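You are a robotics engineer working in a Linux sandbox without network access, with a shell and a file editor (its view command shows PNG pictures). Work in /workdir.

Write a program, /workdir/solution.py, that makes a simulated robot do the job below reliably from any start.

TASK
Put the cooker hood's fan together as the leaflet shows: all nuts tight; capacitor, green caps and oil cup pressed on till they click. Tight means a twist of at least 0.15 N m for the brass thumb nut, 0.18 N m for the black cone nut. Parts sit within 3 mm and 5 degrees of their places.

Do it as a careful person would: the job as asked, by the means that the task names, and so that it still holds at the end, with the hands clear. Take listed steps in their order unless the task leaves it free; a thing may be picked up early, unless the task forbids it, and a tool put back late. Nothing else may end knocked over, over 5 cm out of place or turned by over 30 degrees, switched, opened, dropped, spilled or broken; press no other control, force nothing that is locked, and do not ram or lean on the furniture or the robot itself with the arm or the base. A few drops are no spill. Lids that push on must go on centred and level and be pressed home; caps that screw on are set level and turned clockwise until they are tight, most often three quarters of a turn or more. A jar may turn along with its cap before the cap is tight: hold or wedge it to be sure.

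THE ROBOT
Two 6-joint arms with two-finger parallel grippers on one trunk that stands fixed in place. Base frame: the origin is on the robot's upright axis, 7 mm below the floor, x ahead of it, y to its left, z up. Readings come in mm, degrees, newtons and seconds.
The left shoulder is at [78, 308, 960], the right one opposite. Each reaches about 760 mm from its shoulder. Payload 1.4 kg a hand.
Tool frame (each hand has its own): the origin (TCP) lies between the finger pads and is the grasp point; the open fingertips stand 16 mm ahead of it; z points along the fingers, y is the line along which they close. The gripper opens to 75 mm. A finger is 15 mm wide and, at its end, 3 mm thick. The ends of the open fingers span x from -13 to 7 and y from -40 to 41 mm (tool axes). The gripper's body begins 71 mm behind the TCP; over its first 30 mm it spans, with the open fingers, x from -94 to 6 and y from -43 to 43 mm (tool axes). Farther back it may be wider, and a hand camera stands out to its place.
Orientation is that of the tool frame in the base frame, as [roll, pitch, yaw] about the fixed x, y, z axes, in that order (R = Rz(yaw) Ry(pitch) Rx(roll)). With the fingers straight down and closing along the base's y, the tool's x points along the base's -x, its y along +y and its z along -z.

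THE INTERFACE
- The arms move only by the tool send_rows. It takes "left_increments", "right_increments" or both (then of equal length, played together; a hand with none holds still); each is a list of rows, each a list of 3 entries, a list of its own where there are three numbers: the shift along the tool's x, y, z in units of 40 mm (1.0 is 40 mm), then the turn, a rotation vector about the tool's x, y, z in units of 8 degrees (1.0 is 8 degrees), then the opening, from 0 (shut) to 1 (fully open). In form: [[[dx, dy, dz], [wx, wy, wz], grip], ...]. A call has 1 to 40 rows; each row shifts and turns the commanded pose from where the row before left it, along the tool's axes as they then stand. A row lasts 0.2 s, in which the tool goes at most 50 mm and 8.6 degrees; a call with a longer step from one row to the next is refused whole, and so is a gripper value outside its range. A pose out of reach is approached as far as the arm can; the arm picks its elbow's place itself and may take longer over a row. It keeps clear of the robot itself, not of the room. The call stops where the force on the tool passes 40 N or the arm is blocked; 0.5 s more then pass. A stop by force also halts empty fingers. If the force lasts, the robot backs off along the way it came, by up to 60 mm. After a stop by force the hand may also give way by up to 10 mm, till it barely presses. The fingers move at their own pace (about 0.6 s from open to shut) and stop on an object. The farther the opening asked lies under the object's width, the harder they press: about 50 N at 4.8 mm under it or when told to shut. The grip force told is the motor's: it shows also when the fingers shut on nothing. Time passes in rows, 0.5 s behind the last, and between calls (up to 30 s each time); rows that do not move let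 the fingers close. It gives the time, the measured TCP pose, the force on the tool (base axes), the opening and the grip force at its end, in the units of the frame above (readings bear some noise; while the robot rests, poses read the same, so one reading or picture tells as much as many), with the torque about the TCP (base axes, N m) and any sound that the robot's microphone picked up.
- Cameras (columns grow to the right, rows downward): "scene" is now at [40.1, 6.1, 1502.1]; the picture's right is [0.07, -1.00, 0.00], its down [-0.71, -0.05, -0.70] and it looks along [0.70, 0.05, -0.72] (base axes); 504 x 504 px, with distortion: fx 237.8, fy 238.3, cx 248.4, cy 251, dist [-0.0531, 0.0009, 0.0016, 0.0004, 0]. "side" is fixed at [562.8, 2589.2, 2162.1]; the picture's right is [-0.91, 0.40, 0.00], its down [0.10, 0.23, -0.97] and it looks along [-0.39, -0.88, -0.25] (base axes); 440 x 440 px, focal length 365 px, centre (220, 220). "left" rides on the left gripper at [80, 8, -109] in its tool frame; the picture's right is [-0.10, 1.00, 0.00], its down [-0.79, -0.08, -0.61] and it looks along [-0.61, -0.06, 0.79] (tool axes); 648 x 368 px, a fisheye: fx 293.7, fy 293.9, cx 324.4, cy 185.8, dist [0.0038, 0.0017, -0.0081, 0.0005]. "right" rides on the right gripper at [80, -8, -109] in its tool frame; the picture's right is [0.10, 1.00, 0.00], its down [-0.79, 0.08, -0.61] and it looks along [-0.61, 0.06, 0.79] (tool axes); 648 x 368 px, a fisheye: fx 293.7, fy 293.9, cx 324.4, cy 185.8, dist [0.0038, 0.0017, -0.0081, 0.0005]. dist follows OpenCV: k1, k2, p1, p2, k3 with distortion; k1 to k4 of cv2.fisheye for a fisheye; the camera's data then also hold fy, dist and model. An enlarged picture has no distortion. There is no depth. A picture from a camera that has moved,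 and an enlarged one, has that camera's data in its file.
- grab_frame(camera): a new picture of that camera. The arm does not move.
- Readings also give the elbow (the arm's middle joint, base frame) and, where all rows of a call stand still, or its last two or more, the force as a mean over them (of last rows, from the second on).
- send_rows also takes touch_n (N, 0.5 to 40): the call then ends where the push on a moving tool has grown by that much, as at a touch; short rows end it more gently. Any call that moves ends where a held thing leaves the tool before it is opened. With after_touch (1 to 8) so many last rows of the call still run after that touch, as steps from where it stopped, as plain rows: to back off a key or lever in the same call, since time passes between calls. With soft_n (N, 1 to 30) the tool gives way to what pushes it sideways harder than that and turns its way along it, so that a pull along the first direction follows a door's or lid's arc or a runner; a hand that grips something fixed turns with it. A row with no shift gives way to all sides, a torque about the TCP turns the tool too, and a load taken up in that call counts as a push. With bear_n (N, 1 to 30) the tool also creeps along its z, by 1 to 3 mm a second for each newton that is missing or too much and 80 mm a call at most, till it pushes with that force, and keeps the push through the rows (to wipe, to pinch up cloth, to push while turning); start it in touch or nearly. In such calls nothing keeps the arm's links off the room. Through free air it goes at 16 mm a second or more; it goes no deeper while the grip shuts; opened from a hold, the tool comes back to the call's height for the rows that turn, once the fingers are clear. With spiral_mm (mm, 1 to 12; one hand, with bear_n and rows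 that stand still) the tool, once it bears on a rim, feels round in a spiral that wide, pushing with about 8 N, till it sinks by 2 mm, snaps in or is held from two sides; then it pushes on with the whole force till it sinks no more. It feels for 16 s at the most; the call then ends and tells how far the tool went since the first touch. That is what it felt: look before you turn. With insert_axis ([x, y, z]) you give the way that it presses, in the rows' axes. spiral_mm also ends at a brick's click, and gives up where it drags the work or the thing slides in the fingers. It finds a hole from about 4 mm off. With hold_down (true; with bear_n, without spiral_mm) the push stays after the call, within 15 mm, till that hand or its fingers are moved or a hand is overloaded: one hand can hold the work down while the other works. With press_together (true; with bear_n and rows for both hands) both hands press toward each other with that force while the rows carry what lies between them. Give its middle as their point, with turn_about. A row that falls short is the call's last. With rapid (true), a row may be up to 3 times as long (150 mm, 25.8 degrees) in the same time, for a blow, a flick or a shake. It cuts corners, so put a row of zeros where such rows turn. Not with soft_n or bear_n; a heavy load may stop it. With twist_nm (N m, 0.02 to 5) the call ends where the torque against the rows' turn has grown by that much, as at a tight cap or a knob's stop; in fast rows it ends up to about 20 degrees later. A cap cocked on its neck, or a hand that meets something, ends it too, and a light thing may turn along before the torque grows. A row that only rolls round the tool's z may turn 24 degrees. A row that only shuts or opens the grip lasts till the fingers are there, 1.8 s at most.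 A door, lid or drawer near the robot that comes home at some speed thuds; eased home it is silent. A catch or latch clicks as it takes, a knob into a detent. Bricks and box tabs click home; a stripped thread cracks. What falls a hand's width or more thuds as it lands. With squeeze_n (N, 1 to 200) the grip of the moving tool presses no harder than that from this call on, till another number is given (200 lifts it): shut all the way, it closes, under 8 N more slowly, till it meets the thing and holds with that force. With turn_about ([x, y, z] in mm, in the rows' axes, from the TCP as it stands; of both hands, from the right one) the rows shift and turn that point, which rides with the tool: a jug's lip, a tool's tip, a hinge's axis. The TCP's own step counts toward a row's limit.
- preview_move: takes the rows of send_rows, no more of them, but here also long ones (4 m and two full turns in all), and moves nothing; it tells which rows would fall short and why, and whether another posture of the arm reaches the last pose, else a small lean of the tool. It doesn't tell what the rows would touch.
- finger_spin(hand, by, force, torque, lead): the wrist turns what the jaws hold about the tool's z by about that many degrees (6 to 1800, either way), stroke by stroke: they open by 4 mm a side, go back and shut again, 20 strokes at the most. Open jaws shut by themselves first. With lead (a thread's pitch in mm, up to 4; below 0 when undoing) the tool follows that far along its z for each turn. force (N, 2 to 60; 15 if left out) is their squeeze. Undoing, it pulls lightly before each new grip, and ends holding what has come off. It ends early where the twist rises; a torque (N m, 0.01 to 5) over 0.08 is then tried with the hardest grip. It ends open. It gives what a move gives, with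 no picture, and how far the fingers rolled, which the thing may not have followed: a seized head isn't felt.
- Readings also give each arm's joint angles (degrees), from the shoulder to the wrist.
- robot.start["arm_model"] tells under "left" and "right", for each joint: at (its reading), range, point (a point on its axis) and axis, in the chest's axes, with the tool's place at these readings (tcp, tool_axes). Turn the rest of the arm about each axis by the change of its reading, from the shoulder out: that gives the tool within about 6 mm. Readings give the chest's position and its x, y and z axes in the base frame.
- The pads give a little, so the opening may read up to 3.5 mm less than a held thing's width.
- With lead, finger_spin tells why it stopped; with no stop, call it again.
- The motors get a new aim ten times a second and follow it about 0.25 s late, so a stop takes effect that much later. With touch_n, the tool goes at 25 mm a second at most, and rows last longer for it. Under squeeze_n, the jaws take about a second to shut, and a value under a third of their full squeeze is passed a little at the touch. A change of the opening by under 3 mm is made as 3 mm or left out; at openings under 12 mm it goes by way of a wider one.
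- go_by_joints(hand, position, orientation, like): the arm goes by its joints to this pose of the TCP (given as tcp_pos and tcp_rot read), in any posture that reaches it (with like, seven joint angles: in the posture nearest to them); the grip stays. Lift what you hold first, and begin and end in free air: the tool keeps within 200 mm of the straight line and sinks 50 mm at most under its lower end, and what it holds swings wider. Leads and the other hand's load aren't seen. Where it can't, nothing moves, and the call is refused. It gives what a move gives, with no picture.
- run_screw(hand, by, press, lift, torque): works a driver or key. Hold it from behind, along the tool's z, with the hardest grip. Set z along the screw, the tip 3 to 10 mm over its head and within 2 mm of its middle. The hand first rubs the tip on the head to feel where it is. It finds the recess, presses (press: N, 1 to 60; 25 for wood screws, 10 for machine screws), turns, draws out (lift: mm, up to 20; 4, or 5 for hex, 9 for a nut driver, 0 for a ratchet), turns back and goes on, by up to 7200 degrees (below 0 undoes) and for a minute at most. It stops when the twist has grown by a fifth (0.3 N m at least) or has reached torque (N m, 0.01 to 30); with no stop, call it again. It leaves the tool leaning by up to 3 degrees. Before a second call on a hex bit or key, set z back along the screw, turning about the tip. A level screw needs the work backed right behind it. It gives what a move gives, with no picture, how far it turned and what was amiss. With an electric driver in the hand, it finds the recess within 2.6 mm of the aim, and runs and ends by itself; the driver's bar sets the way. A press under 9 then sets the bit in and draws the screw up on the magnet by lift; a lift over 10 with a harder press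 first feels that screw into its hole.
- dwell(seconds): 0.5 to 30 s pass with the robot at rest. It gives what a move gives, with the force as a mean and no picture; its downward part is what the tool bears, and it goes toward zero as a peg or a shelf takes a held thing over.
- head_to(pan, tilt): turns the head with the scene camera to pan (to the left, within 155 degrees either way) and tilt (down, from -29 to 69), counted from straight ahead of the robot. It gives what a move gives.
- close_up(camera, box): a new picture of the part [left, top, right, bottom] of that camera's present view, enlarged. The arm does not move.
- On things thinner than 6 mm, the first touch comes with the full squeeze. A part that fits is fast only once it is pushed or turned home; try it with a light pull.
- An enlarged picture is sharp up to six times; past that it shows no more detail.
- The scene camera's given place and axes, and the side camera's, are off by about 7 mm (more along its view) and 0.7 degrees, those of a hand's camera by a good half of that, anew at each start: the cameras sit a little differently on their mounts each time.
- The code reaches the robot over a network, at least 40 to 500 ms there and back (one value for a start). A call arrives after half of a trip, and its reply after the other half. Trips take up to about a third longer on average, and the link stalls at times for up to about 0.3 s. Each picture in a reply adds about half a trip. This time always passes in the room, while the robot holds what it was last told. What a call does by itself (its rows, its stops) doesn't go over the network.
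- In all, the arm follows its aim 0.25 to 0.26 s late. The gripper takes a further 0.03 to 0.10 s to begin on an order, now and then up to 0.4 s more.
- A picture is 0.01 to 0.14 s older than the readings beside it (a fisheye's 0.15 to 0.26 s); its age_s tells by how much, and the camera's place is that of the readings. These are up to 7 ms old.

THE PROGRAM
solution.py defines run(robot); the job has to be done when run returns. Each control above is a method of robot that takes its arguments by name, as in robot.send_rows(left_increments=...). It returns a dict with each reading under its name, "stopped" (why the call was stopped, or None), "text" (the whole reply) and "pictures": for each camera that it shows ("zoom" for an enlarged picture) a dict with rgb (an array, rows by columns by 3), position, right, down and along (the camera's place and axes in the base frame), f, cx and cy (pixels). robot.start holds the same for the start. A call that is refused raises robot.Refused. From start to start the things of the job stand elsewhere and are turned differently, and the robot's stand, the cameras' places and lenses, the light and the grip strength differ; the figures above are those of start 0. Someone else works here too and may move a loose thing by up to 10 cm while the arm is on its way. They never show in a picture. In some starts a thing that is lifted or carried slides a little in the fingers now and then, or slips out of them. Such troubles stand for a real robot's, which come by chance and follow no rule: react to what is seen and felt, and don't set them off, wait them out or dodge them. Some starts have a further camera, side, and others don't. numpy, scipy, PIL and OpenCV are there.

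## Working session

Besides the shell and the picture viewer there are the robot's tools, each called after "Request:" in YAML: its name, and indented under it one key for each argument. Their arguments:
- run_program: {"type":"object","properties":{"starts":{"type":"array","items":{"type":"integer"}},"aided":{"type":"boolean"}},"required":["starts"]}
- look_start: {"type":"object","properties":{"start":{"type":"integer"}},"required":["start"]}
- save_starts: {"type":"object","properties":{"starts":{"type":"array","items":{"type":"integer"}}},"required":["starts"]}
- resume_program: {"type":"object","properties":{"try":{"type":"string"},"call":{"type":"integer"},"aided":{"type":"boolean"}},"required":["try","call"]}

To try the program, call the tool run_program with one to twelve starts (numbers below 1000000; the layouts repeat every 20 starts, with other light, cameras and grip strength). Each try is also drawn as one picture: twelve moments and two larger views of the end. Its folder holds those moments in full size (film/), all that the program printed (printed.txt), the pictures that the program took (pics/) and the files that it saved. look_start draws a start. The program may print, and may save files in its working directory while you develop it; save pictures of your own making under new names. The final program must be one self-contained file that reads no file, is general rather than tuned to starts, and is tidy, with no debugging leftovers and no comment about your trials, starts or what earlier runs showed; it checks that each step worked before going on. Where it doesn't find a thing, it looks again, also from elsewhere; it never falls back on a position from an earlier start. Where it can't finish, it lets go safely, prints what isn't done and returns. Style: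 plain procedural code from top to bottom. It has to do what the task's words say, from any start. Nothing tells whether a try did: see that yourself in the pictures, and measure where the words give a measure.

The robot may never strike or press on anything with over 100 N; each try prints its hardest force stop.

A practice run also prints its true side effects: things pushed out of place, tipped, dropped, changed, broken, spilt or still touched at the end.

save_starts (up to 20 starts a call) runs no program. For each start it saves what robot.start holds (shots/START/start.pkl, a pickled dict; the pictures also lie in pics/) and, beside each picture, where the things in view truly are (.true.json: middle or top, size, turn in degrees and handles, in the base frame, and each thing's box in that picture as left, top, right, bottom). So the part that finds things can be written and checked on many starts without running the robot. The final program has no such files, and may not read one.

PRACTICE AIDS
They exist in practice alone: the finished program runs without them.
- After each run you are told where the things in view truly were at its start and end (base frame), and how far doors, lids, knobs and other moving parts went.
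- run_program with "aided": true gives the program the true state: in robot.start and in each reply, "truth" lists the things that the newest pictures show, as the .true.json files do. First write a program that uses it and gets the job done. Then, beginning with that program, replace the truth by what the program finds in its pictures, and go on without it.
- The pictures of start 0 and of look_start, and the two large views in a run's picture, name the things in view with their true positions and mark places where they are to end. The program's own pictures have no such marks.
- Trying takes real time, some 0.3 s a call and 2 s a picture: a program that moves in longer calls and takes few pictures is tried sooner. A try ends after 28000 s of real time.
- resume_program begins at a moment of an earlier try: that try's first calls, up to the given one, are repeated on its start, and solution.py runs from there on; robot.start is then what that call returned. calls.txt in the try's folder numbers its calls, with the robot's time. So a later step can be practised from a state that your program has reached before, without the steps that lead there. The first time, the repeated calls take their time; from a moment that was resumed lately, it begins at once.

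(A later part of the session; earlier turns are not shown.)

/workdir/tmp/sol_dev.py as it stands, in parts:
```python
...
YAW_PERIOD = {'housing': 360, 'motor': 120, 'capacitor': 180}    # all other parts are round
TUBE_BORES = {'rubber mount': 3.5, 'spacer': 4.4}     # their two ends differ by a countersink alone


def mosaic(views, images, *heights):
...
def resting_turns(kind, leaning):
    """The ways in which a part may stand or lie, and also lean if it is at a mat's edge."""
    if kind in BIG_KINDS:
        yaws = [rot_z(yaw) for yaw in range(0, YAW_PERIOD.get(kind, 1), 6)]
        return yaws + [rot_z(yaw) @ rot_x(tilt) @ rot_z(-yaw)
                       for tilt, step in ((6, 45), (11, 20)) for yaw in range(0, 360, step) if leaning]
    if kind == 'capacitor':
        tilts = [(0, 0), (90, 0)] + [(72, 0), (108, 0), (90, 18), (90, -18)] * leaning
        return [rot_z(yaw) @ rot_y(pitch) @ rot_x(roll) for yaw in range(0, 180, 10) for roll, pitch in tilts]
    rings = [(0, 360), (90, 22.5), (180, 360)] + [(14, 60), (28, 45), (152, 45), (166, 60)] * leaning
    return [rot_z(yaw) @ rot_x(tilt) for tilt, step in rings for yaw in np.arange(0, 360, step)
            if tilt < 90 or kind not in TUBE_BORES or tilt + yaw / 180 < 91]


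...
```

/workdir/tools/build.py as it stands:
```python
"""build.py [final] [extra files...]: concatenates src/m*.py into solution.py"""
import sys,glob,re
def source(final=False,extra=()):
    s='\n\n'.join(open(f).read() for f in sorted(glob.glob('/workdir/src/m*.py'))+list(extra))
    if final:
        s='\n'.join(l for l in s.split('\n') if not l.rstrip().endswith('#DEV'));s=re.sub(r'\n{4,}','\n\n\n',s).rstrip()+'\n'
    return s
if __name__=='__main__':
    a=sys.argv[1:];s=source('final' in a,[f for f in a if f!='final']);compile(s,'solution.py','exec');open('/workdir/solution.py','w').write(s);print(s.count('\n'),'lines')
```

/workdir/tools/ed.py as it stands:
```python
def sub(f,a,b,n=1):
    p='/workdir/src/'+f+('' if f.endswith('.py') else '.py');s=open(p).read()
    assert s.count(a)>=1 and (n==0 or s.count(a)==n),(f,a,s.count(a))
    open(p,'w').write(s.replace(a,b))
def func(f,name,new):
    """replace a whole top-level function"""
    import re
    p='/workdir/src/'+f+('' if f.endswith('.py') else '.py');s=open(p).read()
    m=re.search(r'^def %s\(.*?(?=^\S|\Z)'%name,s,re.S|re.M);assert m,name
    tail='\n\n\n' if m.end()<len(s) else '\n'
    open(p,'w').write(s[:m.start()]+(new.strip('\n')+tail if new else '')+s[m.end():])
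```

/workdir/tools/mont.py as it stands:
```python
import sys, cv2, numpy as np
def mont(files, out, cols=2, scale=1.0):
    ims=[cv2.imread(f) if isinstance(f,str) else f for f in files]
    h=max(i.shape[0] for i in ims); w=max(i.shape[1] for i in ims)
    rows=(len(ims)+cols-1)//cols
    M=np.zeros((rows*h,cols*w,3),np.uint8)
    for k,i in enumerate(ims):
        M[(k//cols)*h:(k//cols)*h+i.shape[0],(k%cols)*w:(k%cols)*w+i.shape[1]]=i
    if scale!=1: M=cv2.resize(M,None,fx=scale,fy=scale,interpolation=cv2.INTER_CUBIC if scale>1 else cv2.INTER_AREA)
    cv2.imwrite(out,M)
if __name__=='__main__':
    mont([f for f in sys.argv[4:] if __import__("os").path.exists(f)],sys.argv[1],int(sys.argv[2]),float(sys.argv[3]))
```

```bash
cd /workdir; python3 tools/mont.py tmp/m.png 5 0.6 runs/063_start245/v{137,141,144,149,153,158,163,168,173,176,180,189,192,197,205}.jpg; ls runs/063_start245 | head -30 | tr '\n' ' '; cat src/m2_shapes.py
```

```text
calls.txt film film.png log.txt pics printed.txt solution.py state_0.pkl state_1.pkl state_2.pkl state_3.pkl state_4.pkl state_held183.pkl state_held233.pkl state_held277.pkl state_held313.pkl state_held355.pkl state_plate.pkl state_stock.pkl v003.jpg v004.jpg v005.jpg v006.jpg v007.jpg v008.jpg v009.jpg v010.jpg v011.jpg v012.jpg v013.jpg # ------------------------------------------------------------------ shapes

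def circle(radius, step):
    count = max(8, int(2 * math.pi * radius / step))
    angles = (np.arange(count) + 0.37) * 2 * math.pi / count
    return np.c_[np.cos(angles), np.sin(angles), np.zeros(count)]


def spaced(a, b, step):
    a, b = np.array(a, float), np.array(b, float)
    count = max(1, round(length(b - a) / step))
    return a + ((np.arange(count) + 0.5) / count)[:, None] * (b - a)


def box_corners(box):
    return np.array(list(itertools.product(*zip(*box))))


def make_shape(lathes, blocks=(), step=1.0):
    """A solid of turned pieces (centre, profile of radius and height) and blocks (low, high, yaw).

    It holds its creases and walls, which cameras see, and a skin of points for the
    hands to keep clear of. A blunt crease shows only where it is part of the silhouette.
    """
    cones, creases, tangents, flanks, walls, skin = [], [], [], [], [], []
    for (x, y), profile in lathes:
        profile = np.array(profile, float)
        for i, (radius, z) in enumerate(profile):
            sides = np.diff(profile[max(i - 1, 0):i + 2], axis=0)
            if len(sides) < 2 or angle_between(*sides) > 35:
                sides = np.array([(1, 0), (-1, 0)])
            if radius and not (i and np.array_equal(profile[i], profile[0])):
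                ring = circle(radius, min(step, radius / 2.5))
                creases.append(ring * radius + (x, y, z))
                tangents.append(np.cross(UP, ring) * 2 * math.pi * radius / len(ring))
                flanks.append(ring[:, None] * sides[:, 1:] - UP * sides[:, :1])
            skin.append(circle(radius, step + 3) * radius + (x, y, z))
        for a, b in zip(profile, profile[1:]):
            cones.append((x, y, *a, *b))
            skin += [circle(r, 2 * step + 4) * r + (x, y, z) for r, z in spaced(a, b, 2 * step + 4)]
            if a[1] != b[1]:
                levels = spaced(a, b, step)
                walls += [(x, y, r, z, (b[0] - a[0]) / (b[1] - a[1]), abs(b[1] - a[1]) / len(levels))
                          for r, z in levels]
    blocks = [(np.array(low), np.array(high), rot_z(yaw)) for low, high, yaw in blocks]
    for low, high, turn in blocks:
        for a, b in itertools.combinations(box_corners((low, high)), 2):
            if np.count_nonzero(a - b) == 1:
                line = spaced(a, b, step) @ turn.T
                beside = line[:, None] + box_corners(0.05 * np.outer((-1, 1), a == b)) @ turn.T
                filled = np.any([((lo < beside @ r) & (beside @ r < hi)).all(axis=2) for lo, hi, r in blocks], axis=0)
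                creases.append(line[filled.sum(axis=1) % 4 > 0])
                tangents.append(np.tile(turn @ (b - a) / len(line), (len(creases[-1]), 1)))
                flanks.append(np.tile((UP, -UP), (len(creases[-1]), 1, 1)))
                skin.append(np.vstack([a, b, spaced(a, b, step + 3)]) @ turn.T)
    skin = np.vstack(skin)
    centre = np.array([0, 0, skin[:, 2].max() / 2])
    return {'cones': np.reshape(cones, (-1, 6)), 'walls': np.reshape(walls, (-1, 6)), 'blocks': blocks,
            'creases': np.vstack(creases), 'tangents': np.vstack(tangents), 'flanks': np.vstack(flanks),
            'skin': skin, 'centre': centre, 'height': skin[:, 2].max(), 'girth': np.hypot(*skin.T[:2]).max(),
            'size': np.linalg.norm(skin - centre, axis=1).max()}


def tube(inner, outer, bottom, top):
    return [(inner, bottom), (outer, bottom), (outer, top), (inner, top), (inner, bottom)]


AXIS = (0.0, 0.0)
STUD_ANGLES, POST_ANGLES = (90, 210, 330), (20, 160, 270)
STUDS = [tuple(62 * rot_z(angle)[:2, 0]) for angle in STUD_ANGLES]
POSTS = [tuple(100 * rot_z(angle)[:2, 0]) for angle in POST_ANGLES]
PLATE_SLAB = np.array([115.55, 110.6, 11.4])
IMPELLER_SLAB = np.array([45.0, 45.0, 73.0])      # the floor of the fitted impeller
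MAT_SIDE, MAT_HEIGHT = 320.0, 10.0

SHAPES = {
    'plate': make_shape(
        [(post, [(4.95, 12), (4.95, 117.7), (2.9, 117.7), (2.9, 130.6), (2, 131.6), (0, 131.6)]) for post in POSTS]
        + [(stud, [(2.65, 12), (2.65, 36.6), (1.9, 37.6), (0, 37.6)]) for stud in STUDS],
        [((-115.55, -110.6, 4.8), PLATE_SLAB, 0),
         ((69.4, -98.5, 12.6), (110, -94.45, 22.5), 0), ((69.4, -75.55, 12.6), (110, -71.5, 22.5), 0),
         ((69.4, -98.5, 12.6), (73.35, -71.5, 22.5), 0), ((106.05, -98.5, 12.6), (110, -71.5, 22.5), 0)], 3.5),
    'capacitor': make_shape([], [((-16, -9, 0), (16, 9, 34), 0)], 1.5),
    'rubber mount': make_shape([(AXIS, tube(3.5, 10, 0, 12))]),
    'motor': make_shape(
        [(AXIS, [(0, 0), (26, 0), (26, 31), (4, 31), (4, 65), (3, 65), (3, 72), (2, 73), (0, 73)])]
        + [(stud, tube(3.8, 11, 0, 4)) for stud in STUDS],
        [((15, -9, 0), (56, 9, 4), angle) for angle in STUD_ANGLES], 2),
    'thumb nut': make_shape(
        [(AXIS, [(3.35, 0), (7, 0), (7, 7), (11.1, 7), (11.1, 17.3), (10.6, 18), (3.35, 18), (3.35, 0)])]),
    'spacer': make_shape([(AXIS, tube(4.4, 9, 0, 12))]),
    'impeller': make_shape(
        [(AXIS, [(4.4, 0), (64, 0), (64, 3), (12, 3), (12, 18), (4.4, 18), (4.4, 0)]),
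         (AXIS, [(64, 3), (64, 42), (54, 42)])], step=2.5),
    'cone nut': make_shape(
        [(AXIS, [(0, 14), (4, 14), (4, 0), (13.95, 0.3), (13.95, 14.6), (10.1, 24.3), (2.3, 30), (0, 30)])]),
    'housing': make_shape(
        [(AXIS, [(78, 104), (78, 0), (81, 0), (81, 108), (53, 108), (53, 122), (50, 122), (50, 105)])]
        + [(post, tube(3.9, 11.1, 105, 108)) for post in POSTS],
        [((-27.9, 75, 61), (27.9, 114.3, 104.4), 0)]
        + [((80, -9, 105.2), (93, 9, 107.4), angle) for angle in POST_ANGLES], 3),
    'green cap': make_shape([(AXIS, [(0, 12), (3.4, 12), (3.4, 0), (8, 0), (8, 16), (6, 18), (0, 18)])]),
    'grease guard': make_shape(
        [(AXIS, [(47.5, 0), (48.5, 8.5), (55, 8.5), (55, 11.5), (44.8, 11.5), (24.5, 23.9), (24.5, 27.5),
                 (17.9, 27.5), (17.9, 40.9), (17.5, 42), (0, 42)])], step=2.5),
    'oil cup': make_shape(
        [(AXIS, [(0, 26), (18.5, 26), (18.5, 0), (23, 0), (23, 26), (20, 29), (0, 29)])], step=1.5),
}
```

View /workdir/tmp/m.png

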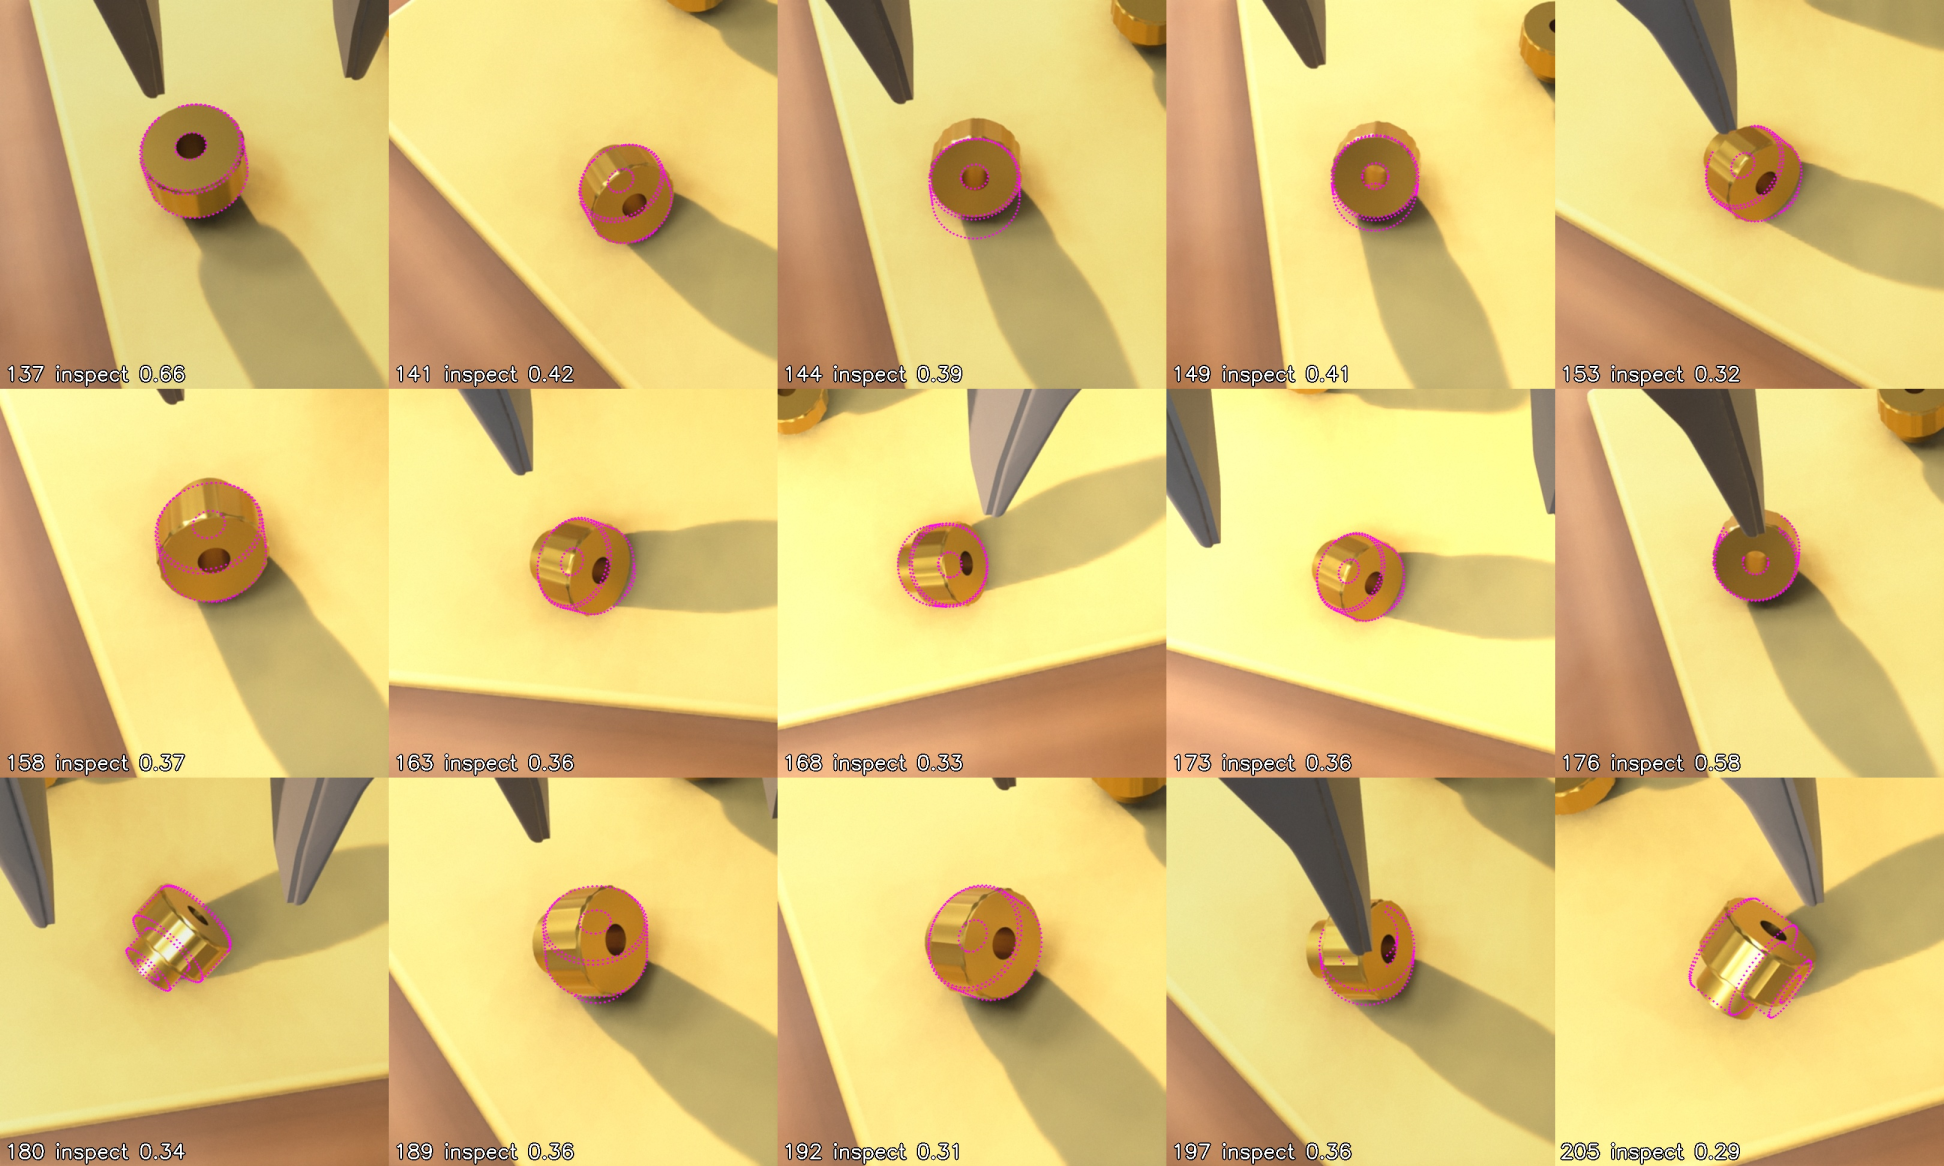

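```bash
cd /workdir; python3 tools/mont.py tmp/m.png 5 0.45 runs/063_start265/v{181,186,191,200,205,210,220,224,237,249}.jpg; cat tools/u72.py; grep -n "^60[0-9] \| 60[0-9] " runs/063_start265/log.txt | cut -c1-200 | head -20; sed -n 600,612p runs/063_start265/calls.txt | cut -c1-200
```

```text
from dev import *
import re
n_all=0;t0=time.time();gain=[]
for pat in sys.argv[1:]:
  for f in sorted(glob.glob('/workdir/runs/%s*/log.txt'%pat)):
    run=f.split('/')[3];state=None
    for l in open(f):
        m=re.search(r'STATE (\d+|plate|stock) ',l)
        if m:state=m[1]
        m=re.search(r'inspect (oil cup|green cap|thumb nut|cone nut|spacer|rubber mount|capacitor) (\w+) (\d+) ([\d.]+) ([\d.]+)',l)
        if m and state and float(m[4])>0.4:
            kind,n=m[1],int(m[3])
            try:load_state(run,state);v=load_view(run,n)
            except Exception as e:continue
            c=back_project(v,np.array(v['rgb'].shape[1::-1])/2,WORLD['table']+6+SHAPES[kind]['centre'][2])
            if not loose(kind):continue
            part=min(loose(kind),key=lambda p:length(middle_of(p)-c))
            middle=middle_of(part) if length(middle_of(part)-c)<12 else c
            r=locate(v,kind,middle,5,blockers_for(v['hand'],part));n_all+=1;gain.append(r['score']-float(m[4]))
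            fold=(lambda t:min(t,180-t)) if kind in TUBE_BORES else (lambda t:t*(kind!="capacitor"))
            if abs(fold(tilt_of(r["pose"]))-fold(float(m[5])))>8 or abs(r['score']-float(m[4]))>0.12:print(run,kind,n,m[4],m[5],'-> %.2f %.1f'%(r['score'],tilt_of(r['pose'])))
print(n_all,time.time()-t0,np.mean(gain))
379: 602  379 sight part 134 0.59 [-0.49 -0.9   1.62  0.97 -0.49 -1.28]
380: 602  379 hover -1.66 48
381: 606  381 arrived [ 0.11 -1.81  0.8 ]
382: 607  382 nudge [ 0.    0.23  0.   -0.5  -0.39  0.  ] [ 0.02  0.08 -0.02 -0.51 -0.32  0.  ]
383: 607  383 sight part 135 0.58 [-0.12 -0.54 -0.31  0.01 -0.04  0.57]
384: 608  384 nudge [ 0.    0.42  0.   -0.05 -0.24  0.  ] [-0.06  0.76  0.09 -0.2  -0.29  0.07]
553:1188  600 nudge [ 0.    0.11  0.   -0.56  0.14  0.  ] [ 0.02 -0.03  0.01 -0.48  0.23 -0.02]
554:1188  601 sight part 177 0.55 [-0.24 -0.39 -0.22  0.99  0.3   1.8 ]
555:1189  602 nudge [ 0.    0.29  0.   -0.16 -0.18  0.  ] [-0.02  0.19  0.03 -0.19 -0.29 -0.02]
556:1189  602 at grasp [-0.29  0.08 -0.42  1.02  0.53  1.71]
557:1190  603 closed thumb nut 21.0 22
558:1190  604 load 178 0.68 [ 0.08 -0.06  0.73 -0.16 -0.05  0.  ]
559:1192  605 STATE held605 cpu 99.17
560:1194  606 REPLY left ['heard: thud', 'stopped in row 6 (left hand): the held thing left the tool; the commanded pose is now the measured one']
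561:1196  608 BUMP left [ 155.93 -301.78 -117.4    -3.88    1.99  -90.76]
562:1196  608 LOST thumb nut 0.0 21.0
600 1187.5 s send_rows
601 1187.6 s close_up
602 1188.7 s send_rows
603 1190.0 s send_rows
604 1190.1 s close_up
605 1192.2 s send_rows
606 1194.0 s send_rows
607 1194.8 s go_by_joints
608 1195.6 s go_by_joints
609 1196.9 s send_rows
610 1198.9 s send_rows
611 1204.6 s send_rows
612 1204.7 s close_up
```

View /workdir/tmp/m.png

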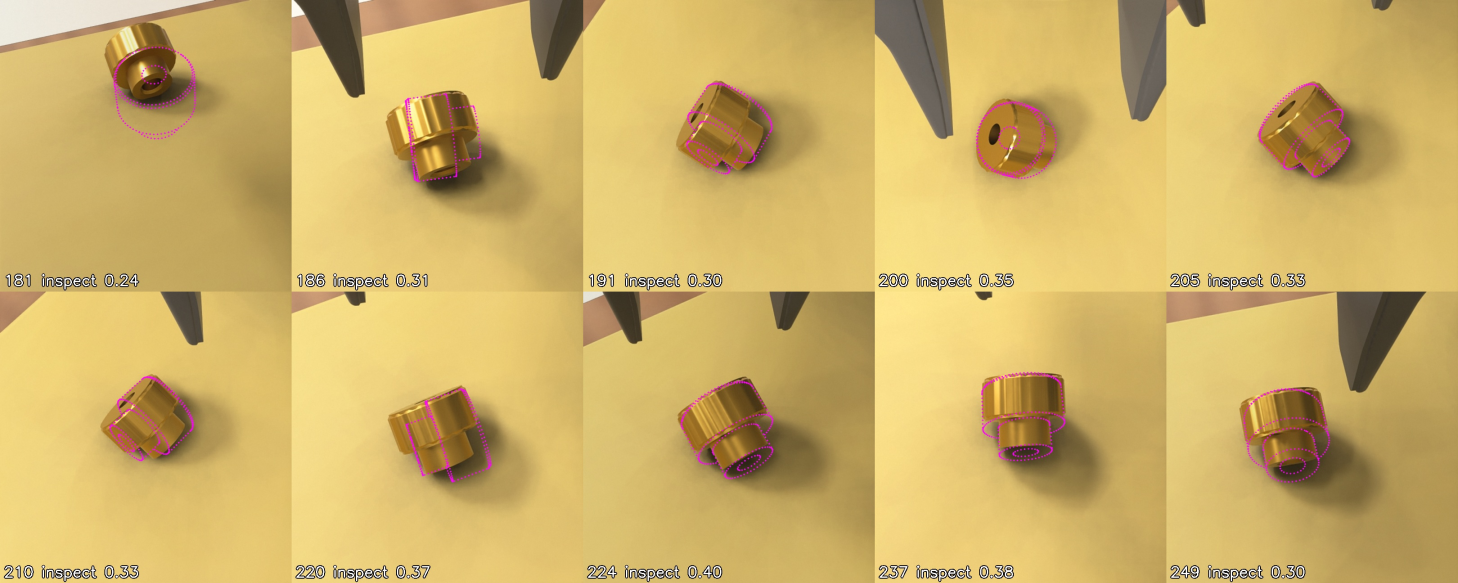

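```bash
cd /workdir; cp -r src tmp/src_063; cat > /tmp/e.py <<'EOF'
from ed import *
sub('m7_find', """TUBE_BORES = {'rubber mount': 3.5, 'spacer': 4.4}     # their two ends differ by a countersink alone
""", """TUBE_BORES = {'rubber mount': 3.5, 'spacer': 4.4}     # their two ends differ by a countersink alone
SLANTS = {'thumb nut': (60,), 'cone nut': (112, 144)}     # tilts at which a nut rests on two rims or on its cone
""")
sub('m7_find', """    rings = [(0, 360), (90, 22.5), (180, 360)] + [(14, 60), (28, 45), (152, 45), (166, 60)] * leaning
""", """    rings = [(0, 360), (180, 360)] + [(tilt, 22.5) for tilt in (90, *SLANTS.get(kind, ()))]
    rings += [(14, 60), (28, 45), (152, 45), (166, 60)] * leaning
""")
EOF
cd tools; PYTHONPATH=.:$PYTHONPATH python3 /tmp/e.py; sync; cat dev.py | head -60; sed -e 's/float(m\[4\])>0.4/float(m[4])>0.1 and m[1] in ("thumb nut","cone nut")/' u72.py > u81.py; python3 u81.py 063_start245 063_start265
```

```text
"""from dev import *  -> all of the program's modules + helpers to load runs"""
import sys,os,glob,pickle,json
sys.path.insert(0,'/workdir/tools')
from build import source
from mont import mont
open('/workdir/tmp/sol_dev.py','w').write(source())
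exec(compile(source(),'/workdir/tmp/sol_dev.py','exec'),globals())
DEV['save']=False; DEV['log']=sys.stdout
def load_view(run,n):
    v=pickle.load(open('/workdir/runs/%s/view%03d.pkl'%(run,n),'rb'))
    v['rgb']=cv2.imdecode(v['rgb'],1); v['free']=free_pixels(v,v['tool'],v['width']); return v
def load_state(run,name):
    a,w,c,*_=pickle.load(open('/workdir/runs/%s/state_%s.pkl'%(run,name),'rb'))
    ARM.clear();ARM.update(a);WORLD.clear();WORLD.update(w);WORLD.setdefault('leaflet',0);[(x.setdefault('failed grasps',[]),x.setdefault('camera offsets',[]),x.setdefault('cast',np.zeros(2))) for x in ARM.values()];WORLD.setdefault('slack',0);DEV['calls']=c
def recalibrated(v):
    v['tool']=tool_at(v['hand'],v['q']);v['camera']=v['tool']@camera_mount(v['hand'],ARM[v['hand']]['calibration']);v['free']=free_pixels(v,v['tool'],v['width']);return v
NAMES={'fan back plate':'plate','fan motor':'motor','rubber mount':'rubber mount','white shaft spacer':'spacer','fan impeller':'impeller','fan housing':'housing','grease guard':'grease guard','brass thumb nut':'thumb nut','black cone nut':'cone nut','green push cap':'green cap','black capacitor':'capacitor','brown oil cup':'oil cup'}
def truth(s):
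    """true things of start s in the program's own frame: kind, centre, tilt, size"""
    L={}
    for f in glob.glob('/workdir/shots/%d/pics/*.true.json'%s):
        for t in json.load(open(f))['things']:L[t['name'],tuple(t['centre'])]=t
    p=[t for t in L.values() if t['name']=='fan back plate'][0]
    G=WORLD['plate']['pose']@invert(pose(rot_z(p['yaw']),[*p['centre'][:2],p['foot_top_z'][0]]))
    return [(NAMES.get(t['name'],t['name']),apply(G,t['centre']),t['tilt'],t['size']) for t in L.values()]
def back_project(view, pixel, height):
    ray = view['camera'][:3, :3] @ np.r_[(pixel - view['centre']) / view['focal'], 1]
    return view['camera'][:3, 3] + ray * (height - view['camera'][2, 3]) / min(ray[2], -0.05)
063_start245 thumb nut 141 0.42 16.36 -> 0.60 58.9
063_start245 thumb nut 144 0.39 0.21 -> 0.67 57.9
063_start245 thumb nut 149 0.41 19.0 -> 0.63 58.5
063_start245 thumb nut 153 0.32 30.61 -> 0.62 59.2
063_start245 thumb nut 158 0.37 17.29 -> 0.60 58.4
063_start245 thumb nut 163 0.36 30.47 -> 0.61 59.7
063_start245 thumb nut 168 0.33 26.33 -> 0.67 59.6
063_start245 thumb nut 173 0.36 27.79 -> 0.61 59.0
063_start245 thumb nut 180 0.34 90.62 -> 0.63 59.5
063_start245 thumb nut 189 0.36 12.11 -> 0.60 59.5
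063_start245 thumb nut 192 0.31 26.75 -> 0.58 59.6
063_start245 thumb nut 197 0.36 179.79 -> 0.62 60.0
063_start245 thumb nut 200 0.34 9.96 -> 0.63 59.3
063_start245 thumb nut 205 0.29 90.52 -> 0.65 59.2
063_start265 thumb nut 181 0.24 21.01 -> 0.22 8.4
063_start265 thumb nut 186 0.31 91.08 -> 0.62 58.6
063_start265 thumb nut 191 0.3 89.76 -> 0.69 58.7
063_start265 thumb nut 200 0.35 25.49 -> 0.59 59.4
063_start265 thumb nut 205 0.33 88.79 -> 0.67 58.7
063_start265 thumb nut 210 0.33 90.33 -> 0.69 59.1
063_start265 thumb nut 215 0.31 90.01 -> 0.61 58.9
063_start265 thumb nut 220 0.37 88.8 -> 0.74 60.3
063_start265 thumb nut 224 0.4 74.25 -> 0.66 58.8
063_start265 thumb nut 227 0.31 89.58 -> 0.73 59.8
063_start265 thumb nut 232 0.35 16.6 -> 0.58 58.5
063_start265 thumb nut 237 0.38 74.09 -> 0.68 58.6
063_start265 thumb nut 240 0.3 89.83 -> 0.64 59.1
063_start265 thumb nut 245 0.35 93.31 -> 0.71 59.2
063_start265 thumb nut 249 0.3 89.68 -> 0.63 59.0
34 21.004250049591064 0.24253142373542566
```

```bash
cd /workdir; cat tmp/dv.py; echo ------; cat tmp/x.py; echo -----; cat tools/u64.py; sed -n 392,398p runs/063_start245/calls.txt
```

```text
def save_state(name):
    note('STATE',name,'cpu',time.process_time())
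    pickle.dump((ARM,{k:v for k,v in WORLD.items() if k!='robot'},DEV['calls'],DEV['n']),open('state_%s.pkl'%name,'wb'))
def resume(robot,run,name):
    a,w,c,n=pickle.load(open('/workdir/runs/%s/state_%s.pkl'%(run,name),'rb'));ARM.update(a);WORLD.update(w);WORLD.setdefault('leaflet',0);[(x.setdefault('failed grasps',[]),x.setdefault('camera offsets',[]),x.setdefault('cast',np.zeros(2))) for x in ARM.values()];WORLD['robot']=robot;DEV['calls']=0;DEV['n']=n
def stages(first,last):
    todo=[(k,pl) for k,(places,_,_) in STEPS.items() for pl in places]
    for i in range(first,last+1):
        note('==== STEP',i,todo[i][0]);mount(*todo[i]);save_state(str(i))
def guarded(f):
    try:f()
    except Exception:_note(traceback.format_exc());print('FAILED',traceback.format_exc()[-150:])
_note=note
def note(*w):
    _note(*w)
    if w and w[0]=='==== STEP':DEV['step_at']=DEV['calls']
    if DEV.get('calls',0)-DEV.get('step_at',100)>DEV.get('limit',450) or DEV.get('calls',0)>2400:raise Exception('dev limit')
_run=run
def run(robot):guarded(lambda:_run(robot))
------
def run(robot):
    def f():
        wake(robot); get_ready(); print(len(WORLD['parts']))
    guarded(f)
-----
"""dry run of the planner on saved stock states, with random tumbles (SEED=n)"""
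from dev import *
import dev
exec(open('u10.py').read().split('import dev\n')[1].split('for s in map')[0].replace("ok=travel(hand,joints_for(hand,shifted(tool,28*UP)))","ok=travel_above(hand,tool,28)").replace("ok=travel(hand,joints_for(hand,shifted(frame@invert(ARM[hand]['hold']),22*UP),-3))","ok=travel_above(hand,frame@invert(ARM[hand]['hold']),22)"))
def tumble(p,rng):
    k=p['kind'];S=SHAPES[k];pts=obstacles(p)
    for _ in range(200):
        R=rot_z(rng.uniform(0,360))@rot_x(0 if k in BIG_KINDS+('oil cup',) else 90 if k=='capacitor' else rng.choice([0,90,90,180*(k!='cone nut')]))
        m=middle_of(p)+rot_z(rng.uniform(0,360))[:,0]*rng.uniform(30,100);L=levels_near(m,min(S['girth'],81))
        if len(L)>1 or L[0]>WORLD['table']+11 or not on_bench(m,min(S['girth'],81)+5):continue
        m[2]=L[0]+resting_height(k,R);f=pose(R,m-R@S['centre']);sk=apply(f,S['skin'])[::3]
        near=pts[np.linalg.norm(pts-m,axis=1)<S['size']+10]
        if len(near) and (np.linalg.norm(near[:,None]-sk,axis=2).min()<7):continue
        if any(length((middle_of(o)-m)[:2])<max(LOOKS[o['kind']][3],LOOKS[k][3]) for o in loose() if o is not p):continue
        p['pose']=f;return
for run in sys.argv[1:]:
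    load_state(run,'stock');OUT=[];t=time.time();WORLD['surprise']=None
    seed=int(os.environ.get('SEED',0));rng=np.random.default_rng(seed*1000+int(run[-3:]))
    if seed:
        for i in rng.choice(len(WORLD['parts']),5,replace=False):tumble(WORLD['parts'][i],rng)
    good=True
    try:
        bring_plate()
        for k,(places,_,_) in STEPS.items():
            OUT.append(k.split()[-1][:5].upper())
            if not loose(k):break
            for pl in places[:len(loose(k))]:
                if k=='housing':clear_for_housing()
                pickle.dump((ARM,WORLD,0,0),open('/workdir/runs/%s/state_dry%d.pkl'%(run,seed),'wb'))
                h,p,g=fetch_and_put_on(k,pl)
                if k in SCREWED:p['goal']=p['seat'];h,t_,a=widest_stroke(p);OUT.append('S%s%d/%d'%(h[0],t_,a[0]-a[-1]))
    except RuntimeError as e:OUT.append('FAIL '+str(e));good=False
    s=' '.join(OUT)
    print(run[-3:],WORLD['plate']['pose'][:2,3].round(),'%.0fs'%(time.time()-t),s[-330:] if not good or '!' in s or os.environ.get('V') else 'ok %d %s'%(s.count(' v'),[o for o in OUT if o[:2] in('Sl','Sr')]),flush=True)
392 620.7 s close_up
393 622.4 s send_rows
394 623.2 s go_by_joints
395 624.1 s go_by_joints
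396 625.3 s send_rows
397 628.0 s send_rows
398 628.1 s close_up
```

```bash
cd /workdir; cat src/m8b_seat.py
```

```text
# ------------------------------------------------------------- seating a part

# The leaflet's steps: the kind, its places on the plate, its height over the table
# when it is home, and its height when it first meets what it goes on.
STEPS = {'capacitor': ([(89.7, -85)], 12, 22.5), 'rubber mount': (STUDS, 12, 37.6), 'motor': ([AXIS], 24, 37.6),
         'thumb nut': (STUDS, 28, 37.6), 'spacer': ([AXIS], 58, 97), 'impeller': ([AXIS], 70, 97),
         'cone nut': ([AXIS], 88, 97), 'housing': ([AXIS], 12, 26.6), 'green cap': (POSTS, 120.7, 131.6),
         'grease guard': ([AXIS], 125.7, 134), 'oil cup': ([AXIS], 153.3, 167.7)}
CLICKING = ('capacitor', 'green cap', 'oil cup')
PRESSES = (8, 14, 20, 26, 31)       # the pushes, in newtons, that are tried till such a part clicks
SCREWED = {'thumb nut': 0.15, 'cone nut': 0.18}      # the twist, in N m, that counts as tight
FIRST_TWIST = rot_z(-15)
CENTRED_ON = {'spacer': 'motor', 'impeller': 'motor', 'cone nut': 'motor', 'grease guard': 'housing',
              'oil cup': 'grease guard'}
MATING_RING = {'motor': (62, 0), 'housing': (100, 105), 'grease guard': (49, 0)}    # radius and height


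def fitted(kind=None):
    return [part for part in things() if 'seat' in part and kind in (None, part['kind'])]


def loose(kind=None):
    return [part for part in things(WORLD['plate']) if 'seat' not in part and kind in (None, part['kind'])]


def home_of(kind, place):
    """A part's place in the plate's frame."""
    if kind in CENTRED_ON:
        place = fitted(CENTRED_ON[kind])[0]['seat'][:2, 3]
    return pose(np.eye(3), (*place, STEPS[kind][1]))


def over(seat, height):
    """The pose above a seat at this height over the table."""
    return WORLD['plate']['pose'] @ pose(seat[:3, :3], (*seat[:2, 3], height))


def approach_height(kind, seat):
    """The height at which a part clears all that stands round its place."""
    standing = np.vstack([apply(part.get('seat', np.eye(4)), SHAPES[part['kind']]['skin'])
                          for part in [WORLD['plate']] + fitted()])
    near = np.hypot(*(standing - seat[:3, 3]).T[:2]) < SHAPES[kind]['girth'] + 8
    return standing[near, 2].max() + 16


def room_to_press(hand, tool):
    """How far the command for a hard push down, which lies well beyond the tool, keeps off the arm's limits."""
    q = joints_for(hand, tool)
    aim = q + lean(hand, q, -PRESSES[-1] * UP, PAD)
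    return min(3 * room_in_joints(aim), gap_to_robot(apply(forward(hand, aim), BODY_CORNERS)))


def placings(hand, kind, home):
    """The cost and the azimuth on the plate of the best way to seat a part in each class of grasp."""
    top = approach_height(kind, home)
    frames = [over(home, height) for height in np.linspace(home[2, 3], top, 3 + int((top - home[2, 3]) / 45))]
    if kind in SCREWED:
        frames.append(over(home @ pose(FIRST_TWIST), home[2, 3] + 6))
    points, blockers = obstacles(near=frames[1][:3, 3] + 60 * UP), blockers_for(hand, *loose())
    entry = over(home, STEPS[kind][2])
    best = {}
    for grasp in grasps_of(kind, UPRIGHT_TILTS):
        azimuth, tilt, side = grasp
        grip = grasp_pose(kind, grasp)
        cost = posture_cost(hand, [frame @ grip for frame in frames], open_width(kind, grasp) - 3, points, 1.5)
        if cost is not None:
            cost += 0.5 * abs(tilt - 12)
            if kind in CLICKING:
                cost += 0.5 * abs(tilt - 12) + 2 * max(0, -room_to_press(hand, frames[0] @ grip))
            if kind not in BIG_KINDS:
                cost += 50 * hidden_share(hand, entry @ grip, entry[:3, 3], 6, blockers) + 25 * (tilt > 45)
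            key = azimuth % YAW_PERIOD.get(kind, 15), tilt, side
            best[key] = min(best.get(key, (math.inf,)), (cost, azimuth))
    return best


def best_transfer(part, frame, ways):
    """The best hand and grasp with which a part goes from frame straight to its seat, or None."""
    options = []
    for hand in SIDE:
        for cost, grasp in picks(hand, part, frame, {key[1] for key in ways[hand]}):
            key = grasp[0] % YAW_PERIOD.get(part['kind'], 15), *grasp[1:]
            if key in ways[hand]:
                options.append((cost + ways[hand][key][0], hand, grasp, ways[hand][key][1] - grasp[0]))
    return min(options, default=None)


def sight_assembly(hand, view, doubt, *but):
    """Measures where the plate, with all that is on it, lies as this hand sees it."""
    plate = WORLD['plate']
    parts = [part for part in fitted() if part['home'] and all(part is not other for other in but)]
    model = model_of('plate') + [(SHAPES[part['kind']], part['seat']) for part in parts]
    blockers = blockers_for(hand, plate, *parts)
    found = fit(view, model, plate['pose'], doubt, blockers, widths=(5, 3, 2, 1.3, 1))
    note('assembly', view['n'], found['score'], difference(found['pose'], plate['pose']))  #DEV
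    DEV['assembly'] = (model, found['pose'], blockers)  #DEV
    if found['score'] > 0.35:
        plate['pose'], plate['doubt'] = found['pose'], found['doubt']
    return found['score'] > 0.35


def level_plate():
    frame = WORLD['plate']['pose']
    WORLD['plate']['pose'] = pose(rot_z(heading(frame[:3, 0])), (*frame[:2, 3], WORLD['table']))


def sight_widely(hand, *but):
    """A first, wide look at the assembly from a new posture."""
    level_plate()
    top = max([part['seat'][2, 3] for part in fitted()], default=0)
    behind_housing = (ARM[hand]['part'] or {}).get('kind') == 'housing'
    view = photograph(hand, apply(WORLD['plate']['pose'], (10 + 0.6 * top) * UP), 400 if behind_housing else 200)
    seen = sight_assembly(hand, view, spread(2, 2, 1, 0.3, 0.3, 0.5), *but)
    show(view, 'wide', DEV['assembly'])  #DEV
    return seen


def sight_joint(hand, sway=0.4):
    """Looks closely at the held part and at its place together. Such a look tells little of the distance."""
    view, depth = photograph_load(hand), np.r_[0.95 * sway * unit(sight_line(hand)), 0, 0, 0]
    sight_assembly(hand, view, WORLD['plate']['doubt'] + spread(*[sway] * 3, *[sway / 6] * 3) - np.outer(depth, depth))
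    sight_load(hand, view)
    show(view, 'joint', DEV['assembly'], (model_of(ARM[hand]['part']['kind']), tool_now(hand) @ ARM[hand]['hold']))  #DEV


def misfit(hand, seat):
    """The shift that takes the held part's holes to the tips that go into them, and the turn."""
    kind = ARM[hand]['part']['kind']
    ring = pose(np.eye(3), MATING_RING.get(kind, (0, 0))[1] * UP)
    here, goal = tool_now(hand) @ ARM[hand]['hold'] @ ring, over(seat, STEPS[kind][2]) @ ring
    error = difference(goal, here)
    if kind not in YAW_PERIOD:
        error[3:] = vector_of(swing(here[:3, 2], goal[:3, 2]))
    return error


def mating_point(hand):
    """The middle of the held part's holes, in the tool's frame."""
    return apply(ARM[hand]['hold'], MATING_RING.get(ARM[hand]['part']['kind'], (0, 0))[1] * UP)


def shift_load(hand, step, speed=6):
    tool = tool_now(hand)
    turned = turned_about(tool, apply(tool, mating_point(hand)), rotation_of(step[3:]))
    return glide(hand, shifted(turned, step[:3]), speed)


def aiming_step(hand, seat, offset):
    """By how much a turn of the shoulder joint alone would miss the place, and the joint step that mends it."""
    kind = ARM[hand]['part']['kind']
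    radius = MATING_RING.get(kind, (20,))[0]
    error = misfit(hand, seat)
    gap, hover = -error[2], 2.5 + radius * math.radians(length(error[3:5]) + tilt_of(seat))
    arc = jacobian(hand, ARM[hand]['q'], mating_point(hand))[:3, 1]
    error[:3] -= arc * error[2] / arc[2] - offset
    yaw_lever = radius * (kind in YAW_PERIOD)
    step = correction(hand, error, mating_point(hand), yaw_lever)
    step[1] += (hover - gap) / arc[2]
    step[1] *= not -1.8 < step[1] * arc[2] < 1
    return math.hypot(*error[:2], yaw_lever * math.radians(error[5]), max(0, gap - hover - 2.5)), step


def line_up(hand, seat, offset):
    """Nudges the held part till it hovers in line with its place, as the camera confirms."""
    for look in range(4):
        for _ in range(9):
            miss, step = aiming_step(hand, seat, offset)
            if miss < 0.3 + 0.1 * look:
                break
            nudge(hand, np.clip(step, -2.5, 2.5))
        if look == 0:
            sight_widely(hand)
        sight_joint(hand)
        note('lined up', look, aiming_step(hand, seat, offset)[0], misfit(hand, seat))  #DEV
        if aiming_step(hand, seat, offset)[0] < 0.45 + 0.1 * look:
            break


def land(hand, seat, depth):
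    """Lowers the part with the shoulder joint alone, so that the other joints keep their aim."""
    arm = ARM[hand]
    rest, shoulder_joint = at_rest(hand, arm['q']), np.eye(6)[1]
    turn = (misfit(hand, seat)[2] - depth) / jacobian(hand, arm['q'], mating_point(hand))[2, 1] + 0.8
    send(hand, [rest + shoulder_joint * (drag(hand, arm['q'])[1] + turn * t) for t in np.linspace(0, 1, 8)])


def hover_over(hand, seat, offset):
    """Brings the held part square over its place, first sideways and then down; tells whether it got there."""
    sight_joint(hand)
    if pivot_of(hand) > 28:
        return False
    for _ in range(3):
        error = misfit(hand, seat)
        if -error[2] < 36 or length(error[:2]) < 3 and length(error[3:5]) < 2:
            break
        shift_load(hand, error * (1, 1, 0, 1, 1, 1))
        sight_joint(hand, 0.8)
    for hover in (30, 8, 8):
        error = misfit(hand, seat)
        if -error[2] > hover + 6 or hover == 8 and (length(error[3:5]) > 1.2 or length(error[:2]) > 4):
            shift_load(hand, error + np.r_[hover * UP + offset, 0, 0, 0], 10)
            if -misfit(hand, seat)[2] > hover + 20:
                note('HELD UP', misfit(hand, seat))  #DEV
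                return False
            if -error[2] > hover + 15:
                sight_widely(hand)
    sight_joint(hand, 0.8)
    if not is_holding(hand) or length(misfit(hand, seat)[3:5]) > 6:
        return False
    line_up(hand, seat, offset)
    return True


def sight_line(hand):
    """The line from the camera to the held part, along which its place is least sure, for each level mm."""
    line = apply(tool_now(hand), mating_point(hand)) - camera_now(hand)[:3, 3]
    return line / length(line[:2])


def slip_on(hand, seat, offset):
    """Lands the held part on its stud, shaft or rim, and tells whether it went on. Rubber needs a wiggle."""
    if not hover_over(hand, seat, offset):
        return False
    land(hand, seat, 5)
    sight_joint(hand, 1.2)
    rubber = ARM[hand]['part']['kind'] == 'rubber mount'
    if rubber and misfit(hand, seat)[2] < 6.5:
        note('WIGGLE', misfit(hand, seat))  #DEV
        push(hand, *[rot_z(angle) @ (2.5, 0, -3.5) for angle in (0, 90, 180, 270)], -4 * UP)
        sight_joint(hand, 1.2)
    error = misfit(hand, seat)
    note('LANDED', ARM[hand]['part']['kind'], DEV['n'], error, ARM[hand]['force'])  #DEV
    depth, play = (5.8, 4) if rubber else (2.5, 2.8)
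    return error[2] > depth and length(error[:2]) < play and length(error[3:5]) < 10


def start_nut(hand, seat, offset):
    """Lands a nut a little short of its thread and slides it on, so that it drops; tells whether it landed."""
    away = sight_line(hand) * (1, 1, 0)
    if not hover_over(hand, seat, offset - 0.5 * away):
        return False
    land(hand, seat, 2)
    push(hand, 2.2 * away - 2 * UP, -2 * UP)
    sight_joint(hand, 1.2)
    note('LANDED', ARM[hand]['part']['kind'], DEV['n'], misfit(hand, seat), ARM[hand]['force'])  #DEV
    return True


def has_caught(hand, seat):
    """Gives a landed nut a first twist, and tells whether it then resists a light pull."""
    tool, centred = tool_now(hand), length(misfit(hand, seat)[:2]) < 5
    bear_along(hand, turned_about(tool, apply(tool, mating_point(hand)), FIRST_TWIST), -2 * UP, 6)
    push(hand, 3 * UP)
    note('PULLED', (tool_now(hand) - tool)[:3, 3], ARM[hand]['force'])  #DEV
    moved = (tool_now(hand) - tool)[:3, 3]
    if centred and moved[2] < 6 and length(moved[:2]) < 7:
        return True
    glide(hand, shifted(tool, 8 * UP), 6)
    return False


def wedge_in(hand, seat, offset):
    """Dips a corner of the capacitor into its socket, slides it into the socket's corner and rights it there."""
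    axes = over(seat, 0)[:3, :2]
    signs = np.where((shoulder(hand) - over(seat, 0)[:3, 3]) @ axes > 0, 1, -1)
    along, across = (axes * signs).T
    leaning = seat @ pose(rotation_of((-8 * signs[1], 5 * signs[0], 0)))
    if not hover_over(hand, leaning, offset - 5 * (along + across)):
        return False
    land(hand, leaning, 1)
    push(hand, *[a * along + b * across for a, b in ((2, 2), (3.5, 3.5), (5, 1), (1, 5), (2, 2))])
    sight_joint(hand, 1.2)
    tool, before = tool_now(hand), misfit(hand, seat)
    corner = min(apply(tool @ ARM[hand]['hold'], SHAPES['capacitor']['skin']), key=lambda point: point[2])
    if length(before[:2]) < 4:
        bear_along(hand, turned_about(tool, corner, rotation_of(before[3:])), 1.8 * (along + across) - 2 * UP, 1)
        push(hand, -5 * UP)
        sight_joint(hand, 1.5)
    error = misfit(hand, seat)
    note('LANDED capacitor', DEV['n'], before, error, ARM[hand]['force'])  #DEV
    return error[2] - before[2] > 2.2 and length((error - before)[:2]) < 2


def engage(hand, seat):
    """Gets the held part started on its place. A miss leaves it at a known height, which tells how far off it was."""
    kind, offset = ARM[hand]['part']['kind'], np.zeros(3)
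    start = wedge_in if kind == 'capacitor' else start_nut if kind in SCREWED else slip_on
    for attempt in range(6):
        landed = start(hand, seat, offset)
        if not is_holding(hand) or pivot_of(hand) > 28:
            break
        sunk, line = misfit(hand, seat)[2], sight_line(hand)
        if (landed and has_caught(hand, seat)) if kind in SCREWED else (landed or WORLD['clicked']):
            return True
        if attempt % 2 or kind == 'capacitor' or sunk > 6:
            offset = 0.3 * attempt * rot_z(137 * attempt)[:, 0]
        else:
            offset = np.clip((0.7 * (kind not in SCREWED) - sunk) / line[2], -1.8, 1.8) * line * (1, 1, 0)
        rise(hand, max(misfit(hand, seat)[2] + 6, 1), 6)
    return False


def push_home(hand, seat):
    """Lowers the held part to its seat and presses it down, till it clicks if it is to click."""
    kind = ARM[hand]['part']['kind']
    _, home, entry = STEPS[kind]
    shift_load(hand, misfit(hand, seat) * (0, 0, 1, 1, 1, 0) + np.r_[(home - entry) * UP, 0, 0, 0], 5)
    for force in PRESSES if kind in CLICKING else (5,):
        push(hand, -force * UP)
        note('bear', force, ARM[hand]['force'], misfit(hand, seat), ARM[hand]['width'])  #DEV
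        if WORLD['clicked']:
            break
    relax(hand)


def centre_guard(hand):
    """Lifts the guard by the cup that has clicked onto it and sets it on the plate's axis; returns the cup's seat."""
    guard = fitted('grease guard')[0]
    guard.update(seat=pose(np.eye(3), STEPS['grease guard'][1] * UP), home=False)
    _, home, entry = STEPS['oil cup']
    seat = pose(np.eye(3), home * UP)
    sight_widely(hand)
    note('CENTRE?', misfit(hand, seat))  #DEV
    if length(misfit(hand, seat)[:2]) > 1.2:
        ARM[hand]['part']['weight'] = guard.get('weight', 1)
        for attempt in range(6):
            error = misfit(hand, seat) * (1, 1, 1, 0, 0, 0) + (0, 0, home + 3 - entry, 0, 0, 0)
            note('CENTRE', error)  #DEV
            if length(error[:2]) < 0.7 + 0.1 * attempt:
                break
            nudge(hand, correction(hand, np.clip(error, -3, 3), mating_point(hand)))
            sight_widely(hand)
        land(hand, seat, entry - home - 2)
        relax(hand)
        sight_widely(hand); note('CENTRED', misfit(hand, seat))  #DEV
    return seat


def sight_seat(hand, part, sway):
    """Measures how a part sits on the assembly, and tells whether it is there at all."""
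    kind = part['kind']
    view, blockers = photograph(hand, middle_of(part), 1.1 * SHAPES[kind]['size'] + 20), blockers_for(hand, part)
    sight_assembly(hand, view, WORLD['plate']['doubt'] + spread(*[sway] * 3, *[sway / 5] * 3), part)
    expected = over(part['goal'], part['seat'][2, 3])
    play, tilt = 0.03 * min(SHAPES[kind]['girth'], 30), 0.7 if kind in SCREWED else 2
    doubt = spread(play, play, 3, tilt, tilt, 1)
    found = fit(view, model_of(kind), expected, doubt, blockers, widths=(7, 4, 2.5, 1.5, 1))
    show(view, 'seat %.2f' % found['score'], DEV['assembly'], (model_of(kind), found['pose'], blockers))  #DEV
    note('SEAT', kind, view['n'], found['score'], (invert(WORLD['plate']['pose']) @ found['pose'])[:3, 3], tilt_of(found['pose']))  #DEV
    if found['score'] > 0.4:
        part['seat'] = invert(WORLD['plate']['pose']) @ found['pose']
    return found['score'] > 0.4


def measure_seat(hand, part):
    return sight_widely(hand, part) and sight_seat(hand, part, 0.1)


def is_centred(part):
    """Whether a part sits straight on its place. The bounds widen to those of the task with each refit."""
    error, leeway = difference(part['seat'], part['goal']), min(part.get('refits', 0), 2)
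    return length(error[:2]) < 2.4 + 0.3 * leeway and length(error[3:]) < 4 + 0.5 * leeway


def is_down(part):
    return part['seat'][2, 3] - part['goal'][2, 3] < 1.6 + 0.5 * min(part.get('refits', 0), 2)


def leave_on(hand, seat):
    """Presses the held part home, unless it is to be screwed, and lets go if it stayed on; tells whether it did."""
    part = ARM[hand]['part']
    if part['kind'] in SCREWED:
        relax(hand)
    else:
        push_home(hand, seat)
        sight_joint(hand, 1.5)
        error = misfit(hand, seat)
        note('PUSHED', error)  #DEV
        on_tip = part['kind'] == 'rubber mount' and error[2] < 9
        if not WORLD['clicked'] and (on_tip or length(error[:2]) > 5 or length(error[3:5]) > 14):
            rise(hand, max(error[2], 0) + 15)
            return False
    if part['kind'] == 'oil cup' and WORLD['clicked']:
        seat = centre_guard(hand)
    let_go(hand, 18 if part['kind'] == 'housing' else 9)
    proud = max((part['pose'] - WORLD['plate']['pose'] @ seat)[2, 3], 0)
    part.update(goal=seat, seat=shifted(seat, proud * UP), home=False)
    rise(hand, 25)
    return True


def put_on(hand, seat):
    """Carries the held part to its seat, puts it on and lets go; tells whether it went on."""
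    kind = ARM[hand]['part']['kind']
    height = approach_height(kind, seat)
    WORLD['clicked'] = False
    save_state('held%d' % DEV['calls'])  #DEV
    above = joints_for(hand, over(seat, height) @ invert(ARM[hand]['hold']), -3)
    if not (travel(hand, above) and is_holding(hand) and sight_widely(hand)):
        return False
    if engage(hand, seat) and leave_on(hand, seat):
        return True
    if is_holding(hand):
        rise(hand, max(height - STEPS[kind][2] + misfit(hand, seat)[2], 1), 8)
    return False
```

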